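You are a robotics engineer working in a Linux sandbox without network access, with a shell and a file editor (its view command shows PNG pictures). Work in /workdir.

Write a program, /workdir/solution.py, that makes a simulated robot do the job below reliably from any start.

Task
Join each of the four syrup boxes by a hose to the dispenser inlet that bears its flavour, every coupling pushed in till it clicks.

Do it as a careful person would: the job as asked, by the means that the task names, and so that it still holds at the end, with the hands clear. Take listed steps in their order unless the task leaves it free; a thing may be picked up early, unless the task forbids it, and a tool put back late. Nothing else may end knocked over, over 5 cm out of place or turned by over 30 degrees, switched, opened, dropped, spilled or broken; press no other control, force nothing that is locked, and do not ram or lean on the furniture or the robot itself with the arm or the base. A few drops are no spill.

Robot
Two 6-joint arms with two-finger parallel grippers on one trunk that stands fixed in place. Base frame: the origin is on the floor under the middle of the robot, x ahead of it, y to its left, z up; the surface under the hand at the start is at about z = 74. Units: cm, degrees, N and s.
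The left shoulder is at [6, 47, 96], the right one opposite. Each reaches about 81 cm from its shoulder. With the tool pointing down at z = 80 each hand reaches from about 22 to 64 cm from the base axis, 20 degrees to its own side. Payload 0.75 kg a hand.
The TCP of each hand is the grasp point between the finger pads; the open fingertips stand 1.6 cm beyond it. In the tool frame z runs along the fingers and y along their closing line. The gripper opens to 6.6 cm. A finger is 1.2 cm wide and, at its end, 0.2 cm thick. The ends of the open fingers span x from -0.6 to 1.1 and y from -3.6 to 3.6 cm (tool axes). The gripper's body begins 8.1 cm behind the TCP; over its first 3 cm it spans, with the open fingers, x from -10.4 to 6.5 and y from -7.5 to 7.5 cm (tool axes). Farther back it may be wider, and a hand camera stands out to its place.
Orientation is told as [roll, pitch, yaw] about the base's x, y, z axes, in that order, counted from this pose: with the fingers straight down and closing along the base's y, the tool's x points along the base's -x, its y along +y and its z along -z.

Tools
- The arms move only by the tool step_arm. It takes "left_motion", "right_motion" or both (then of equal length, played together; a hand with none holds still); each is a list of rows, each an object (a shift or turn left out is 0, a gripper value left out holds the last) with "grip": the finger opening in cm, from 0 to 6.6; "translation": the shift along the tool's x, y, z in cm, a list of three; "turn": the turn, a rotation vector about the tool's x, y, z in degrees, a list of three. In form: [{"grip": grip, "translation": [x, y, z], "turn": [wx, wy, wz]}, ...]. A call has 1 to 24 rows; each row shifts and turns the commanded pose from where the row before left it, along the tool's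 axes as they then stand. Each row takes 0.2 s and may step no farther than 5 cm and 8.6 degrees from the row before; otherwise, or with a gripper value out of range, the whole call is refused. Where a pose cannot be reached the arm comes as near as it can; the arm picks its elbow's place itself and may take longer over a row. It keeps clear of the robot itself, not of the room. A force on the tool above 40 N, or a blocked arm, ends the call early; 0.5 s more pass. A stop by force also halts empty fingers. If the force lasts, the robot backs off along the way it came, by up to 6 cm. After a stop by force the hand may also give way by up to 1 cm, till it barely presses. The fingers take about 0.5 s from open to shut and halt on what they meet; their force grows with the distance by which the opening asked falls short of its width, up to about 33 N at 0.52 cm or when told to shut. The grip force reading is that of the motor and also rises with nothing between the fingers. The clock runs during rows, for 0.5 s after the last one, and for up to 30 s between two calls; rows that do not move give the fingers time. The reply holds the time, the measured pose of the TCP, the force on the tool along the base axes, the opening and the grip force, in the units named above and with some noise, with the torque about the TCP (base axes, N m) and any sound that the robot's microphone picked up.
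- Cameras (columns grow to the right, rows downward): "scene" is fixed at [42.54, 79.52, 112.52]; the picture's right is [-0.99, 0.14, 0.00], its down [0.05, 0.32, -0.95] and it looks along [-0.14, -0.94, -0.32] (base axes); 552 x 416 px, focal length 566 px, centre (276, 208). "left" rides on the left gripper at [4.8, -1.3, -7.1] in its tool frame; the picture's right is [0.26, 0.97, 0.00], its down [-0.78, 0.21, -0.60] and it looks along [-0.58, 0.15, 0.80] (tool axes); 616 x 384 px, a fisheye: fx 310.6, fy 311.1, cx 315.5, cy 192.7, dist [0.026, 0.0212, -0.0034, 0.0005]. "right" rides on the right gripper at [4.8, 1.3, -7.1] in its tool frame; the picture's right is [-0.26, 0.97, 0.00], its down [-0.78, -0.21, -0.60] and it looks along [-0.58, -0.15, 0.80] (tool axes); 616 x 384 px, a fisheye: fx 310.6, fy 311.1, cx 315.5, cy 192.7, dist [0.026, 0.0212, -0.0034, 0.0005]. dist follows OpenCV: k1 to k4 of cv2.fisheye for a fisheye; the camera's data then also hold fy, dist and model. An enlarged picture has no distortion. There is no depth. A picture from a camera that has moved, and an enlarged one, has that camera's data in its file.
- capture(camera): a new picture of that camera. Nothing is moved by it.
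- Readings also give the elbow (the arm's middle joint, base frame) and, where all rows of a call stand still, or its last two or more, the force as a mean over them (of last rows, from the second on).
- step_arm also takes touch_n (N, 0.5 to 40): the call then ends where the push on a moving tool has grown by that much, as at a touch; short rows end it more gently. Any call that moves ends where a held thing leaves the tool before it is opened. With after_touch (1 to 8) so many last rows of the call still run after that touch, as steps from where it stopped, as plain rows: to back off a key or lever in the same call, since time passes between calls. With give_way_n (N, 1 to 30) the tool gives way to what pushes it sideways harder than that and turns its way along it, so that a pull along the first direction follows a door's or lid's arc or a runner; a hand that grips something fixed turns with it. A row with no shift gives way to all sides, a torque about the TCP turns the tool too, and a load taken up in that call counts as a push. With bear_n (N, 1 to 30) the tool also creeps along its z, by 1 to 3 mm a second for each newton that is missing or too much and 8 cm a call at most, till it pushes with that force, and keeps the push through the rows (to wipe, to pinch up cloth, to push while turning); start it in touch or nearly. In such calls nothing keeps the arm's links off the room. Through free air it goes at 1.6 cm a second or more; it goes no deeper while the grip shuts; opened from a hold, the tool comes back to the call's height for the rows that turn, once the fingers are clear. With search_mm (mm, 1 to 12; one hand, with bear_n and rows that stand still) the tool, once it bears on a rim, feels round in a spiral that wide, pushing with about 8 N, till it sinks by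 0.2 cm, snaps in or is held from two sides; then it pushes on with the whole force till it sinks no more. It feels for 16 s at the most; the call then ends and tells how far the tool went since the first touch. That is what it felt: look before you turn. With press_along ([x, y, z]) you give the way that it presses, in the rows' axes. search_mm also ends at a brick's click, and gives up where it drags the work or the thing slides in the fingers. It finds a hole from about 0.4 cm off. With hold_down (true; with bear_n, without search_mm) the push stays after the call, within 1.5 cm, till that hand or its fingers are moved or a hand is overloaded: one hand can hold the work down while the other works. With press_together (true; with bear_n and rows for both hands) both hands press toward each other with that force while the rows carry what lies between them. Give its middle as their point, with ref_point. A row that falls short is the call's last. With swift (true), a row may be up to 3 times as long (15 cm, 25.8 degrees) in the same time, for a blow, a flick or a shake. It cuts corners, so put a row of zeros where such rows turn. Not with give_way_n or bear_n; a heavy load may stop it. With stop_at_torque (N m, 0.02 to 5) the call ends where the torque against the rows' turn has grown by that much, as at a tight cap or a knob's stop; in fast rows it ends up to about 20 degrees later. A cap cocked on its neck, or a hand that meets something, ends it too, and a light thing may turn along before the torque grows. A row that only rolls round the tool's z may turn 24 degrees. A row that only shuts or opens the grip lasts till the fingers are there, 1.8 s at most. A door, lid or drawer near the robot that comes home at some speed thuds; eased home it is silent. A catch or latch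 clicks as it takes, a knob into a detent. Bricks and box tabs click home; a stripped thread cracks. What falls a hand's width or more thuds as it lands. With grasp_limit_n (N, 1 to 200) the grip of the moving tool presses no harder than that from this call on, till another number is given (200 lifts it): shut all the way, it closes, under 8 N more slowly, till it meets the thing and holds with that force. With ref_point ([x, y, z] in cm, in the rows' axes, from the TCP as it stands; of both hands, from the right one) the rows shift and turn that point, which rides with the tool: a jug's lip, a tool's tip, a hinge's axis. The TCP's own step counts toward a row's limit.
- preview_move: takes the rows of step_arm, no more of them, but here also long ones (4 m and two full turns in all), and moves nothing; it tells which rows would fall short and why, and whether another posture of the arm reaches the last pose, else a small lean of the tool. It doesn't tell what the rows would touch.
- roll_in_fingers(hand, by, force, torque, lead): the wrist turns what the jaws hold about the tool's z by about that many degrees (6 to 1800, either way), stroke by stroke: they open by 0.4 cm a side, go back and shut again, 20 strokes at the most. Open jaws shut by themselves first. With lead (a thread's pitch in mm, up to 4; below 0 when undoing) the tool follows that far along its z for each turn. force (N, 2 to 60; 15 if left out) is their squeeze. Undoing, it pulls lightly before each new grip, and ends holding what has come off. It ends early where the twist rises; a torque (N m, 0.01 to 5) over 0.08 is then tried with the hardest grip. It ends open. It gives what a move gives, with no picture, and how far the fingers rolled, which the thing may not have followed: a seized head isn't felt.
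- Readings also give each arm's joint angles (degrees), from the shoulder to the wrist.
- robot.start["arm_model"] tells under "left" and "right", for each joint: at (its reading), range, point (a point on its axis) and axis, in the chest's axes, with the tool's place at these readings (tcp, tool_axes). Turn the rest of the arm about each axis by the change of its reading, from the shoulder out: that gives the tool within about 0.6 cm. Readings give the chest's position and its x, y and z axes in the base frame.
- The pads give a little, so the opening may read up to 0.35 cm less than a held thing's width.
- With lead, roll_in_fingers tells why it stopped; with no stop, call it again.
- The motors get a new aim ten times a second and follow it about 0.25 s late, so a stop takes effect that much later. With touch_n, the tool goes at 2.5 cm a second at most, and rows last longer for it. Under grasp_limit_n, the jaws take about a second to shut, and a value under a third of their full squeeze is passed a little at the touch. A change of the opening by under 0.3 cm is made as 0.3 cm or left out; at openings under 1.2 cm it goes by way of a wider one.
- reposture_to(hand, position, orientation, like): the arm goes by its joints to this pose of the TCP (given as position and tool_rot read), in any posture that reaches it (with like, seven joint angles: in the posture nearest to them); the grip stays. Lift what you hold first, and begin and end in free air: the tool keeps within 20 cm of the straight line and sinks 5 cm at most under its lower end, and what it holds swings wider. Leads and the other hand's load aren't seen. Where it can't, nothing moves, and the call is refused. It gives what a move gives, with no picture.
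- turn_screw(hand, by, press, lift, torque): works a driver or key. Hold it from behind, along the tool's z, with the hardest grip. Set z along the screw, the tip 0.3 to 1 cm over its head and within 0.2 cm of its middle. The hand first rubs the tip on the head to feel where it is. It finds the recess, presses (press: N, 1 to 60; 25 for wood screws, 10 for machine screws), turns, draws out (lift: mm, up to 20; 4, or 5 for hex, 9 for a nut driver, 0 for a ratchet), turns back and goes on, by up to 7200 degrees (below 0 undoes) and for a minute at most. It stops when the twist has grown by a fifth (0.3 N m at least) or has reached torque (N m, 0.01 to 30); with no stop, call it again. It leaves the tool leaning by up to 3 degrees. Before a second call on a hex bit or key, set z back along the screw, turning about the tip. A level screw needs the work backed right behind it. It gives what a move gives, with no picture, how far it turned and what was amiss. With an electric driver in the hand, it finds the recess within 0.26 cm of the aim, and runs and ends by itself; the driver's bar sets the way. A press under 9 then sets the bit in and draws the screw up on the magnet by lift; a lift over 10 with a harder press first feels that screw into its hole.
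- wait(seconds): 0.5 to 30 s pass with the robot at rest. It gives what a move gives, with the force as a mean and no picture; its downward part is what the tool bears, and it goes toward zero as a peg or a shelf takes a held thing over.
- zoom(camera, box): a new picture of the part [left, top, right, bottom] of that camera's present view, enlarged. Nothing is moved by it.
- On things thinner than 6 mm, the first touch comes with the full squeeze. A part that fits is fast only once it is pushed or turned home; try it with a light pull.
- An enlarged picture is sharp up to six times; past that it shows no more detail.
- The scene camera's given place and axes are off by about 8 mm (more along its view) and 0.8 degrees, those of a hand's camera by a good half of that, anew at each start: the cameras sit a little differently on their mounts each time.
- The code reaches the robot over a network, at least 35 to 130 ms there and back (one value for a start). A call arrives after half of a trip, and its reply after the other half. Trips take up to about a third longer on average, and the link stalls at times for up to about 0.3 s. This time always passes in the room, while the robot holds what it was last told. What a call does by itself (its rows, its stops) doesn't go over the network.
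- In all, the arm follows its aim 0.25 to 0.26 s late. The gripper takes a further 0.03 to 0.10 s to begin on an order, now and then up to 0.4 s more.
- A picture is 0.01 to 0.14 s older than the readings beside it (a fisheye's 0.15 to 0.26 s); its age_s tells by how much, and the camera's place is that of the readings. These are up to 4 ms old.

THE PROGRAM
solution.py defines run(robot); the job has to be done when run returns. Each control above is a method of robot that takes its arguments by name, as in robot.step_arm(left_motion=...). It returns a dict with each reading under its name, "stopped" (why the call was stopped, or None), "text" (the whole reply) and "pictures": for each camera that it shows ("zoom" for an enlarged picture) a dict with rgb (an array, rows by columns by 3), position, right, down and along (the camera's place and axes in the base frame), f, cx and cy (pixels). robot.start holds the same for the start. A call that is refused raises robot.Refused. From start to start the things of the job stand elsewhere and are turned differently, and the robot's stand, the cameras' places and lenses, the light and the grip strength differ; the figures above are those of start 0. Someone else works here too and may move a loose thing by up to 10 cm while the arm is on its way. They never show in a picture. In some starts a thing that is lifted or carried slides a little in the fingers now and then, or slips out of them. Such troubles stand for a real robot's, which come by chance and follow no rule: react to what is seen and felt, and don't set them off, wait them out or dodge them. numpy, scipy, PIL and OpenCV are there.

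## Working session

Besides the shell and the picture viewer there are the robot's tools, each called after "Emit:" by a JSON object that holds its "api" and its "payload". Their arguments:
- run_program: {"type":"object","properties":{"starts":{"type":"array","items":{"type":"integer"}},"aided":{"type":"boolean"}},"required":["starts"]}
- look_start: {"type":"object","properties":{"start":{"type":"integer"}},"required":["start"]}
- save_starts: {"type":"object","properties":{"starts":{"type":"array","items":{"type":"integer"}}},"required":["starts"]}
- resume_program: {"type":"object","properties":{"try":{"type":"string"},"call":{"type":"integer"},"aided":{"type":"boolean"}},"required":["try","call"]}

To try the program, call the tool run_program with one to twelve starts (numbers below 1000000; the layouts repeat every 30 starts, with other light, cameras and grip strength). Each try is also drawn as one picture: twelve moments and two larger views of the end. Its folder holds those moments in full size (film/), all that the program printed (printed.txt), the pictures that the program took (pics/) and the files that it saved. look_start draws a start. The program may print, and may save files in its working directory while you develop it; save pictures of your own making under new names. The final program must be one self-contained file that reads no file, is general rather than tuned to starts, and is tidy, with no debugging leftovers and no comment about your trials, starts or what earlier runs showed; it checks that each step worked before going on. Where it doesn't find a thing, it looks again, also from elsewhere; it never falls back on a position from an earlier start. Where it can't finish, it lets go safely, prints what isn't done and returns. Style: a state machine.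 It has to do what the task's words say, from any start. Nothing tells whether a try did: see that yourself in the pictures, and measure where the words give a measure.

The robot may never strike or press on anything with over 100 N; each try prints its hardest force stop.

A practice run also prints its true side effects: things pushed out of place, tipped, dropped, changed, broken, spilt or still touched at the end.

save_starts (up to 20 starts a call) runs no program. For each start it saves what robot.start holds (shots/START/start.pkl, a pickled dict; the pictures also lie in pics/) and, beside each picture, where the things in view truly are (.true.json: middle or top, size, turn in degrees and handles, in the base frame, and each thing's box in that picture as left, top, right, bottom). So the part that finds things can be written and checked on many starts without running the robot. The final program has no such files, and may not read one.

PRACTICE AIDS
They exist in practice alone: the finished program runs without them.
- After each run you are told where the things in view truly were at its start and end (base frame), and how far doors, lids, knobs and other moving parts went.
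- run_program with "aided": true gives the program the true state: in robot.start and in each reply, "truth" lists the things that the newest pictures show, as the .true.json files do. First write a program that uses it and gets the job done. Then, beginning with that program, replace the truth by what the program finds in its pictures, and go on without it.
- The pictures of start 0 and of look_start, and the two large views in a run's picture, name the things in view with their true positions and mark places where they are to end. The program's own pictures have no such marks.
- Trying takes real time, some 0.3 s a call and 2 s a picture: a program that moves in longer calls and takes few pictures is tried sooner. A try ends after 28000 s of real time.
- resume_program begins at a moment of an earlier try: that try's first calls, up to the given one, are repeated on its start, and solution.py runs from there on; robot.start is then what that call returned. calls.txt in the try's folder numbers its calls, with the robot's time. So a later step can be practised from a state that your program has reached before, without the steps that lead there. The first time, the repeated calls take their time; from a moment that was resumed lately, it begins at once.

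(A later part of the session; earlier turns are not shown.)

```bash
cd /workdir; python3 dev/sum.py 048 | cut -c1-1500; echo; python3 dev/sum.py 052 | cut -c1-1500
```

```text
== 048_start40
 | gb m14 L TUG#3 | gb m16 L shift p2.2 | gb m10 L OK | mb m2 R OK | gi m5 L shift | gi m42 R OK | mi m11 R TUG#76 | mi m24 R shift p2.2 | mi m57 R TUG#86 | mi m49 R OK | lb m5 L OK | li m0 L TUG#131 !!draw_free hose caught #135 || EMPTY {('lemon', 'box')} #136 | lb m1 L !!carry socket not seen #146 | lb m15 L TUG#147 !!pick fingers do not hold what they should #151 | lb m12 L TUG#152 | lb m12 L p2.9 !!go_to_coupling coupling does not lie open wh #161 | lb m29 L !!go_to_coupling coupling does not lie open wh #166 | lb m14 L !!go_to_coupling coupling does not lie open wh #171 | lb m19 L !!go_to_coupling coupling does not lie open wh #176 | lb m1 L p2.9 !!go_to_coupling coupling does not lie open wh #181 | lb m30 L p2.9 !!go_to_coupling coupling does not lie open wh #186 | lb m11 L !!go_to_coupling coupling does not lie open wh #191 || PAIRS [] #195
== 048_start43
 | gb m12 L TUG#3 | gb m16 L OK | mb m6 R TUG#28 | mb m11 R OK | gi m17 R shift | gi m27 R OK !!mi m8 choose no coupling can grasped #75 !!mi m5 choose no coupling can grasped #76 !!mi m8 choose no coupling can grasped #77 !!mi m5 choose no coupling can grasped #78 !!mi m8 choose no coupling can grasped #79 | mi m4 R TUG#80 | mi m10 R !!go_to_coupling hoses no longer lie as they d #87 | mi m18 R p2.9 OK | lb m2 L OK | li m8 L TUG#129 | li m6 R TUG#134 | li m11 R OK | pb m7 R !!go_to_coupling coupling does not lie open wh #164 | pb m2 R shift p3.3b | pb m8 R TUG#170 !!pick fingers do not hold what they should #174 | pb m11 R OK !!pi m10 choose no coupling can grasped #198 | pi m1 R p3.9 !!go_to_coupling coupling does not lie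 open wh #203 || PAIRS [] #207
== 048_start44
 | mb m7 R TUG#3 | mb m10 R OK | gb m1 L OK | mi m19 R shift | mi m27 L OK | gi m14 L TUG#71 | gi m10 L TUG#76 | gi m16 L shift | gi m23 L OK | pb m4 R OK | pi m8 R TUG#129 | pi m19 R shift !!pi m1 choose no coupling can grasped #139 !!pi m2 choose no coupling can grasped #140 | pi m2 R shift !!pick stopped in row 2 (right hand): force on #145 !!pi m3 choose no coupling can grasped #146 !!pi m1 choose no coupling can grasped #147 !!pi m3 choose no coupling can grasped #148 !!pi m1 choose no coupling can grasped #149 !!pi m3 choose no coupling can grasped #150 !!pi m1 choose no coupling can grasped #151 !!pi m3 choose no coupling can grasped #152 || PAIRS [] #156
== 048_start46
 | mb m9 R shift !!go_to_coupling coupling does not lie open wh #7 | mb m3 R TUG#8 | mb m1 R OK | gb m3 L OK | mi m8 R TUG#53 | mi m38 R TUG#58 | mi m37 R TUG#63 | mi m38 R shift | mi m43 L OK | gi m4 L TUG#94 | gi m24 L shift p4.1 | gi m9 L TUG#104 | gi m32 L shift p4.1 | gi m50 L OK | pb m14 R OK | pi m10 R TUG#151 | pi m5 R TUG#156 | pi m35 R OK | lb m6 L OK(25,12) | li m19 L TUG#216 | li m42 L OK || PAIRS [] #243
== 048_start49
 | mb m16 R TUG#3 | mb m16 R OK | gb m3 L TUG#29 | gb m4 L TUG#34 | gb m4 L OK !!mi m10 choose no coupling can grasped #62 !!mi m6 choose no coupling can grasped #63 !!mi m4 choose it not clear which coupling ends hose #64 !!mi m17 choose no coupling can grasped #65 !!mi m8 choose no coupling can grasped #66 !!mi m6 choose no coupling can grasped #67 !!mi m6 choose no coupling can grasped #68 !!mi m17 choose no coupling can grasped #69 !!mi m8 choose no coupling can grasped #70 !!mi m4 choose no coupling can grasped #71 || PAIRS [] #75
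== 048_start50
 | mb m5 R TUG#3 | mb m7 R !!press coupling does not click #63 | mb m3 R !!pick finger has come down on something #68 | mb m3 R p2.9 !!pick finger has come down on something #73 | mb m4 R OK | gb m3 L OK | mi m18 R shift | mi m17 L OK | gi m10 L TUG#140 | gi m30 L TUG#145 | gi m33 L TUG#150 | gi m32 L shift | gi m17 L OK | pb m4 R OK | pi m17 R p2.9 OK | lb m7 L p3.9 !!go_to_coupling coupling does not lie open wh #225 | lb m- L shift p2.2b !!go_to_coupling hoses no longer lie as they d #228 !!lb m0 choose no coupling can grasped #229 | lb m0 L shift p2.2b !!go_to_coupling hoses no longer lie as they d #232 | lb m7 L TUG#233 !!draw_free hose caught #237 | lb m- L shift p2.2b !!go_to_coupling coupling does not lie open wh #242 | lb m- L !!go_to_coupling coupling does not lie open wh #247 || PAIRS [] #251
== 048_start52
 | mb m5 R TUG#3 | mb m11 R shift p3.3b !!go_to_coupling coupling does not lie open wh #12 | mb m4 R OK | gb m7 L TUG#31 | gb m11 L !!pick stopped in row 8 (left hand): held thin #40 | gb m13 L p2.9 OK | mi m20 R shift | mi m25 R TUG#70 | mi m16 R shift | mi m32 R TUG#80 | mi m22 L p2.9 OK | gi m15 L shift p4.1 | gi m20 R shift | gi m11 R OK | pb m1 R OK | pi m32 R OK | lb m4 L OK !!li m20 choose no hand reaches socket #200 | li m18 L TUG#201 !!li m18 choose no hand reaches socket #206 !!li m15 choose no hand reaches socket #207 !!li m19 choose no hand reaches socket #208 !!li m14 choose no hand reaches socket #209 | li m18 L p3.9 OK || PAIRS [] #237
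== 048_start62
 | gb m4 L !!pick finger has come down on something #7 | gb m3 L OK | mb m9 R TUG#30 | mb m12 R OK | gi m12 L shift | gi m39 L !!carry coupling cannot plugged in as it lies  #70 | gi m3 R p2.9 !!go_to_coupling coupling does not lie open wh #75 | gi m13 R TUG#76 | gi m8 R OK | mi m17 R OK | lb m3 L shift p2.2b !!go_to_coupling hoses no longer lie as they d #122 | lb m3 R shift !!go_to_coupling coupling does not lie open wh #127 | lb m- L !!go_to_coupling coupling does not lie open wh #132 | lb m2 L !!go_to_coupling coupling does not lie open wh #137 | lb m3 L shift p3.3b !!go_to_coupling hoses no longer lie as they d #140 | lb m3 R shift !!go_to_coupling coupling does not lie open wh #145 | lb m1 L p2.9 !!go_to_coupling coupling does not lie open wh #150 || PAIRS [] #154

== 052_start10
 | gb m14 L TUG#3 | gb m15 L TUG#8 | gb m12 L LOW OK | mb m1 R TUG#34 | mb m1 R TUG#39 | mb m3 R LOW OK | gi m15 L TUG#64 !!draw_free hose caught #68 | gi m8 L TUG#69 | gi m6 L TUG#74 !!draw_free hose caught #78 !!gi m2 choose it not clear which coupling ends hose #79 | gi m11 L TUG#80 !!pick fingers do not hold what they should #84 | gi m6 L TUG#85 !!pick fingers do not hold what they should #89 | gi m5 L TUG#90 !!pick fingers do not hold what they should #94 | gi m2 L TUG#95 ? !!draw_free hose caught #99 | gi m10 L shift LOW | gi m27 R shift LOW | gi m13 R LOW OK !!mi m1 choose it not clear which coupling ends hose #128 | mi m1 R TUG#129 ? | mi m4 R shift ? LOW | mi m1 R shift p4.1 LOW | mi m37 R LOW OK | lb m1 L LOW OK(30,16) | li m23 L p3.9 LOW OK | pb m6 R LOW OK(13,16) | pi m16 R TUG#241 !!draw_free hose caught #245 | pi m10 R TUG#246 !!draw_free hose caught #250 || PAIRS ['grb gri', 'leb lei', 'lo peb', 'mib mii'] #254
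== 052_start13
 | gb m11 L TUG#3 | gb m16 L TUG#8 | gb m16 L TUG#13 | gb m16 L TUG#18 | gb m16 L OK | mb m3 R TUG#42 | mb m16 R TUG#47 | mb m4 R TUG#52 | mb m0 R TUG#57 | mb m4 R p3.9 LOW OK | gi m26 R shift LOW | gi m42 R LOW OK !!mi m1 choose it not clear which coupling ends hose #106 | mi m12 R shift p4.1 LOW | mi m17 R LOW OK | lb m2 L LOW OK | li m16 L LOW OK !!pb m- choose no coupling can grasped #178 !!pb m- choose no coupling seen #179 !!pb m1 choose no coupling can grasped #180 !!pb m1 choose no coupling can grasped #181 !!pb m- choose no coupling can grasped #182 !!pb m- choose no coupling seen #183 !!pb m- choose no coupling can grasped #184 !!pb m0 choose no coupling can grasped #185 !!pb m- choose no coupling can grasped #186 || PAIRS ['grb gri', 'leb lei', 'lo lo', 'mib mii'] #190
== 052_start16
 | mb m5 R TUG#3 | mb m15 R TUG#8 | mb m2 R TUG#13 | mb m4 R OK | gb m1 L TUG#36 | gb m3 L TUG#41 | gb m6 L TUG#46 | gb m6 L OK | mi m10 R shift !!go_to_coupling coupling does not lie open wh #76 | mi m5 R TUG#77 | mi m27 L shift | mi m11 L !!pick finger has come down on something #91 | mi m19 L p2.9 OK | gi m25 L p3.9 OK | pb m5 R OK | pi m12 R TUG#156 | pi m11 R !!carry fingers do not hold what they should #171 | pi m30 R TUG#172 | pi m21 R OK | lb m5 L OK | li m15 L TUG#217 | li m48 L OK || PAIRS ['grb gri', 'leb lei', 'mib mii', 'peb pei'] #246
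== 052_start19
 | mb m16 R TUG#3 | mb m16 R TUG#8 | mb m3 R LOW OK(15,14) | gb m3 L TUG#51 | gb m16 L TUG#56 | gb m12 L LOW OK | mi m9 R TUG#83 | mi m11 R LOW OK | gi m7 L TUG#111 !!draw_free hose caught #115 | gi m22 L shift p4.1 | gi m17 L OK | pb m3 R OK | pi m10 R shift | pi m25 R OK | lb m4 L OK(13,16) | li m12 L shift p2.2 !!go_to_coupling coupling does not lie open wh #215 | li m12 L TUG#216 | li m1 L OK || PAIRS ['grb gri', 'leb lei', 'mib mii', 'peb pei'] #242
== 052_start20
 | mb m5 R TUG#3 | mb m7 R OK | gb m5 L TUG#26 | gb m4 L TUG#31 | gb m11 L TUG#36 | gb m6 L TUG#41 | gb m- L LOW OK | mi m29 L shift p3.3b LOW | mi m38 L LOW OK | gi m27 L TUG#89 | gi m12 L LOW OK | pb m4 R LOW OK | pi m24 R p2.9 LOW OK | lb m6 L WRONG#152 LOW !!go_to_coupling coupling does not lie open wh #156 !!lb m- choose no coupling can grasped #157 | lb m- L shift p2.2b WRONG#158 LOW !!go_to_coupling coupling does not lie open wh #162 !!lb m- choose no coupling can grasped #163 | lb m8 L p2.9 WRONG#164 LOW !!go_to_coupling coupling does not lie open wh #168 | lb m0 L shift p2.2b WRONG#169 LOW !!go_to_coupling coupling does not lie open wh #173 | lb m- L shift p2.2b WRONG#174 LOW !!go_to_coupling coupling does not lie open wh #178 | lb m12 R shift p2.2 WRONG#179 LOW !!go_to_coupling hoses no longer lie as they d #181 | lb m- L WRONG#182 LOW !!go_to_coupling coupling does not lie open wh #186 | lb m0 L shift p2.2b WRONG#187 LOW !!go_to_coupling coupling does not lie open wh #191 || PAIRS ['grb gri', 'lo lo', 'mib mii', 'peb pei'] #195
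== 052_start21
 | gb m10 L TUG#3 | gb m12 L OK | mb m5 R TUG#29 | mb m1 R TUG#34 | mb m5 R OK | gi m30 L shift | gi m50 R OK | mi m28 R OK | lb m4 L OK | li m28 L TUG#128 | li m11 R OK | pb m4 R OK | pi m17 R TUG#174 | pi m39 R OK || PAIRS ['grb gri', 'leb lei', 'mib mii', 'peb pei'] #207
== 052_start23
 | mb m4 R TUG#3 | mb m31 R shift WRONG#8 !!go_to_coupling coupling does not lie open wh #12 | mb m1 R TUG#13 | mb m1 R TUG#18 | mb m3 R !!pick finger has come down on something #27 | mb m1 R TUG#28 | mb m4 R OK | gb m8 L TUG#56 | gb m7 L OK | mi m28 L OK | gi m10 L p3.9 OK(15,14) | pb m4 R OK | pi m24 R TUG#169 | pi m27 R OK | lb m4 L OK | li m29 L OK || PAIRS ['grb gri', 'leb lei', 'mib mii', 'peb pei'] #244
== 052_start3
 | gb m4 L TUG#3 !!draw_free hose caught #7 | gb m4 L TUG#8 | gb m24 L TUG#13 | gb m24 L OK | mb m4 R TUG#38 | mb m7 R TUG#43 !!pick fingers do not hold what they should #47 | mb m6 R TUG#48 | mb m14 R OK | gi m26 L shift | gi m48 R !!go_to_coupling coupling does not lie open wh #83 | gi m48 R TUG#84 | gi m17 R OK | mi m10 R shift p3.3b !!pick finger has come down on something #112 | mi m17 R TUG#113 | mi m10 L OK | lb m7 L !!pick stopped in row 6 (left hand): held thin #141 | lb m10 L p2.9 OK | li m19 L TUG#164 | li m19 R OK | pb m5 R OK(36,14) | pi m24 R TUG#225 | pi m31 R OK || PAIRS ['grb gri', 'leb lei', 'mib mii', 'peb pei'] #253
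== 052_start4
 | mb m12 R TUG#3 | mb m13 R OK | gb m5 L TUG#29 | gb m4 L TUG#34 | gb m11 L TUG#39 | gb m10 L OK | mi m20 L shift | mi m32 L OK | gi m20 L OK | pb m3 R OK | pi m28 R p2.9 OK | lb m3 L OK | li m10 L OK || PAIRS ['grb gri', 'leb lei', 'mib mii', 'peb pei'] #202
== 052_start9
 | mb m3 R TUG#3 | mb m0 R TUG#8 | mb m5 R TUG#13 | mb m6 R LOW OK | gb m7 L TUG#38 | gb m8 L LOW OK | mi m27 R TUG#70 | mi m20 R shift | mi m31 L OK | gi m24 L OK | pb m5 R OK(13,14) | pi m20 R shift p4.1 | pi m45 R OK | lb m0 L OK | li m20 L !!go_to_coupling coupling does not lie open wh #192 | li m18 L TUG#193 | li m24 L p3.9 OK || PAIRS ['grb gri', 'leb lei', 'mib mii', 'peb pei'] #226
```

```bash
cd /workdir; cat dev/maps.py dev/oc.py dev/mkres.py; ls runs | tail -40; grep -n "hoses_from(self.plugged" -r dev/parts_0*/e_plan.py | cut -c1-200
```

```text
"""maps.py RUN:i,j,k ... : sheet of the i-th maps (or #N: last picture of kind map at or before N; dN: that picture)"""
import sys,glob,os
sys.path.insert(0,'/workdir/dev')
from show import sheet,img
fs=[]
for a in sys.argv[3:]:
    run,idx=a.split(':'); run=run.replace('s','_start'); M=sorted(glob.glob(f'/workdir/runs/{run}/d*_map.jpg'))
    for i in idx.split(','):
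        if i[0]=='d': fs+=glob.glob(f'/workdir/runs/{run}/d{int(i[1:]):03d}_*')
        elif i[0]=='#': fs.append([m for m in M if int(os.path.basename(m)[1:4])<=int(i[1:])+1][-1])
        else: fs.append(M[int(i)])
if os.path.exists('/workdir/tmp/v.png'): os.remove('/workdir/tmp/v.png')
sheet([img(f) for f in fs],int(sys.argv[1]),'/workdir/tmp/v.png',int(sys.argv[2]),[f.split('_start')[1].split('_')[0] for f in fs])
"""oc.py RUN:N ... : runs choose offline on saved surveys and draws the plans"""
exec(open('/workdir/dev/off.py').read())
from multiprocessing import Pool
def job_of(f):
    d=pickle.load(open(f,'rb')); st=int(f.split('_start')[1].split('/')[0])
    j=Job(types.SimpleNamespace(start=pickle.load(open(f'/workdir/shots/{st%30}/start.pkl','rb'))))
    j.use=lambda arm:setattr(j,'arm',arm); j.survey=survey_of(f); j.sockets=j.survey.sockets; j.plugged=set(d['plugged']); j.settle_the_order(); j.target=d['target']
    j.hint=d['hint'] and Hint(Line(*d['hint'][0]),d['hint'][1]); return j
def one(a):
    global note
    run,n=a.split(':'); out=[a]; note=lambda *x:out.append(' '.join(fmt(y) for y in x)[:170]) if x[0].strip() in SHOW else None
    j=job_of(f"/workdir/runs/{run.replace('s','_start')}/s{int(n):03d}.pkl"); j.doubts=1; t=time.process_time()
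    try: j.choose()
    except Setback as e: out.append(str(e))
    im=draw_survey(j.survey,_kept.get('ends',()),j.coupling,f"{a} {j.arm and j.arm.name} {j.after_pick and j.after_pick.__name__}")
    if j.grasp and j.grasp.on_hose:
        px=topdown(j.survey.map,k=1.5)[1]; u=j.tug; cv2.polylines(im,[px([u.stretch.at(3.1)]+[p.position for p in u.way])],False,(0,255,255),2); out.append(f'tug {u.cost:.1f} top {max(p.position[2] for p in u.way)-74:.0f}')
    print(*out,f'{time.process_time()-t:.0f}s',flush=True); return im[60:]
SHOW=os.environ.get('SHOW','pair ends').split()
if __name__=='__main__':
    with Pool(2) as P: T=P.map(one,sys.argv[1:])
    T=[cv2.resize(t,(470,260),interpolation=cv2.INTER_AREA) for t in T]; n=min(4,len(T)); T+=[0*T[0]]*(-len(T)%n)
    cv2.imwrite('/workdir/tmp/v.png',np.vstack([np.hstack(T[i:i+n]) for i in range(0,len(T),n)])[...,::-1])
"""mkres.py ROUNDS 029s1:157 ... : builds a solution that resumes at those surveys; prints the resume arguments"""
import sys,re,glob,os
cases={}
for a in sys.argv[2:]:
    run,n=a.split(':'); run=run.replace('s','_start'); L=open(f'/workdir/runs/{run}/log.txt').read().split('\n')
    i=max(i for i,l in enumerate(L) if l.startswith('  survey s') and int(l.split()[1][1:])<=int(n)); f=L[i].split()[1]
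    t=next(float(re.match(r'\[(\d+)\]',l).group(1)) for l in L[i::-1] if re.match(r'\[\d+\] look',l))
    C=[l.split() for l in open(f'/workdir/runs/{run}/calls.txt')]; c=min(C,key=lambda c:abs(float(c[1])-t))
    cases[float(c[1])]=(f'/workdir/runs/{run}/{f}.pkl',int(run.split('start')[1])); print(run,c[0],f)
open('/workdir/tmp/xr.py','w').write(f'''
CASES={cases!r}
Job.MOST_ROUNDS={sys.argv[1]}
def run(robot):
    now=robot.start; f,st=CASES[min(CASES,key=lambda t:abs(t-now['time']))]; d=pickle.load(open(f,'rb'))
    robot.start=pickle.load(open(f'/workdir/shots/{{st%30}}/start.pkl','rb'))
    j=Job(robot)
    for a in j.arms.values(): a.read(now); a.aim=a.pose; a.renew_aim()
    j.sockets={{k:Line(*v) for k,v in d['known'].items()}}; j.plugged=set(d['plugged']); j.corrections[d['side']]=d['correction']
    j.hint=d['hint'] and Hint(Line(*d['hint'][0]),d['hint'][1])
    j.find_the_sockets=j.settle_the_order
    j.run()
''')
os.system('/workdir/dev/build.sh dev/dbg.py tmp/xr.py')
046_start2
046_start5
046_start7
047_start32
047_start34
047_start35
047_start37
047_start41
047_start45
048_start40
048_start43
048_start44
048_start46
048_start49
048_start50
048_start52
048_start62
049_start10
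049_start20
049_start23
049_start3
049_start4
050_start13
050_start16
050_start19
050_start20
050_start23
050_start3
050_start9
051_start37
052_start10
052_start13
052_start16
052_start19
052_start20
052_start21
052_start23
052_start3
052_start4
052_start9
dev/parts_029/e_plan.py:118:        hoses = self.hoses_from(self.plugged[key])
dev/parts_030/e_plan.py:118:        hoses = self.hoses_from(self.plugged[key])
dev/parts_037/e_plan.py:124:        hoses = self.hoses_from(self.plugged[key])
dev/parts_038/e_plan.py:124:        hoses = self.hoses_from(self.plugged[key])
dev/parts_039/e_plan.py:132:        hoses = self.hoses_from(self.plugged[key])
dev/parts_044/e_plan.py:163:        for hose in self.hoses_from(self.plugged[key]) + [untraced(end).dearer(self.unlikeness(end)) for end in self.own(hint)]:
dev/parts_045/e_plan.py:171:        for hose in self.hoses_from(self.plugged[key]) + [untraced(end).dearer(self.unlikeness(end)) for end in self.own(hint)]:
dev/parts_047/e_plan.py:172:        for hose in self.hoses_from(self.plugged[key]) + [untraced(end).dearer(self.unlikeness(end)) for end in self.own(hint)]:
dev/parts_048/e_plan.py:176:        for hose in self.hoses_from(self.plugged[key]) + [untraced(end).dearer(self.unlikeness(end)) for end in self.own(hint)]:
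dev/parts_050/e_plan.py:213:        for hose in self.hoses_from(self.plugged[key]) + [untraced(end).dearer(self.unlikeness(end)) for end in self.own(hint)]:
dev/parts_052/e_plan.py:213:        for hose in self.hoses_from(self.plugged[key]) + [untraced(end).dearer(self.unlikeness(end)) for end in self.own(hint)]:
```

```bash
cd /workdir; export OMP_NUM_THREADS=1; python3 dev/maps.py 3 330 048s50:5,#140,#145,#150,#155,#160 048s46:#53,#58,#63,#68,#94,#104; sed -n 125,150p dev/parts_039/e_plan.py
```

```text
    def far_ends(self, key, hint, spare_hose):
        """The ways that the hose may run that is plugged in here, the likeliest first.

        A way costs what it costs by itself, plus the best account of the couplings that are then left over.
        """
        own = self.own(hint)
        ways = [(coupling, way) for coupling in own for way in self.hoses_from(coupling)] if spare_hose else []
        hoses = self.hoses_from(self.plugged[key])
        hoses += [untraced(coupling)._replace(cost=UNTRACED + UNLIKENESS * (1 - self.map.score(coupling))) for coupling in own]

        def left_over(*used):
            return 12 * sum(self.certainty(coupling) for coupling in own if not any(same_coupling(coupling, end) for end in used))

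        ends = []
        for hose in hoses:
            accounts = [way.cost + UNLIKENESS * (1 - self.map.score(start)) + 0.5 * (cdist(way.path, hose.path).min(1) < 0.6).sum()
                        + left_over(hose.end, start, way.end)
                        for start, way in ways if not (same_coupling(start, hose.end) or same_coupling(way.end, hose.end))]
            end = next((coupling for coupling in self.loose if same_coupling(coupling, hose.end)), hose.end)
            cost = hose.cost + min(accounts + [UNTRACED * spare_hose + left_over(hose.end)])
            ends.append(Hose(hose.path, end, cost - (hint.weight * np.exp(-(distance(hint.place, end) / 6) ** 2) if hint else 0)))
        return best_for_each_end(ends)


def best_for_each_end(hoses):
    hoses = sorted(hoses, key=lambda hose: hose.cost)
```

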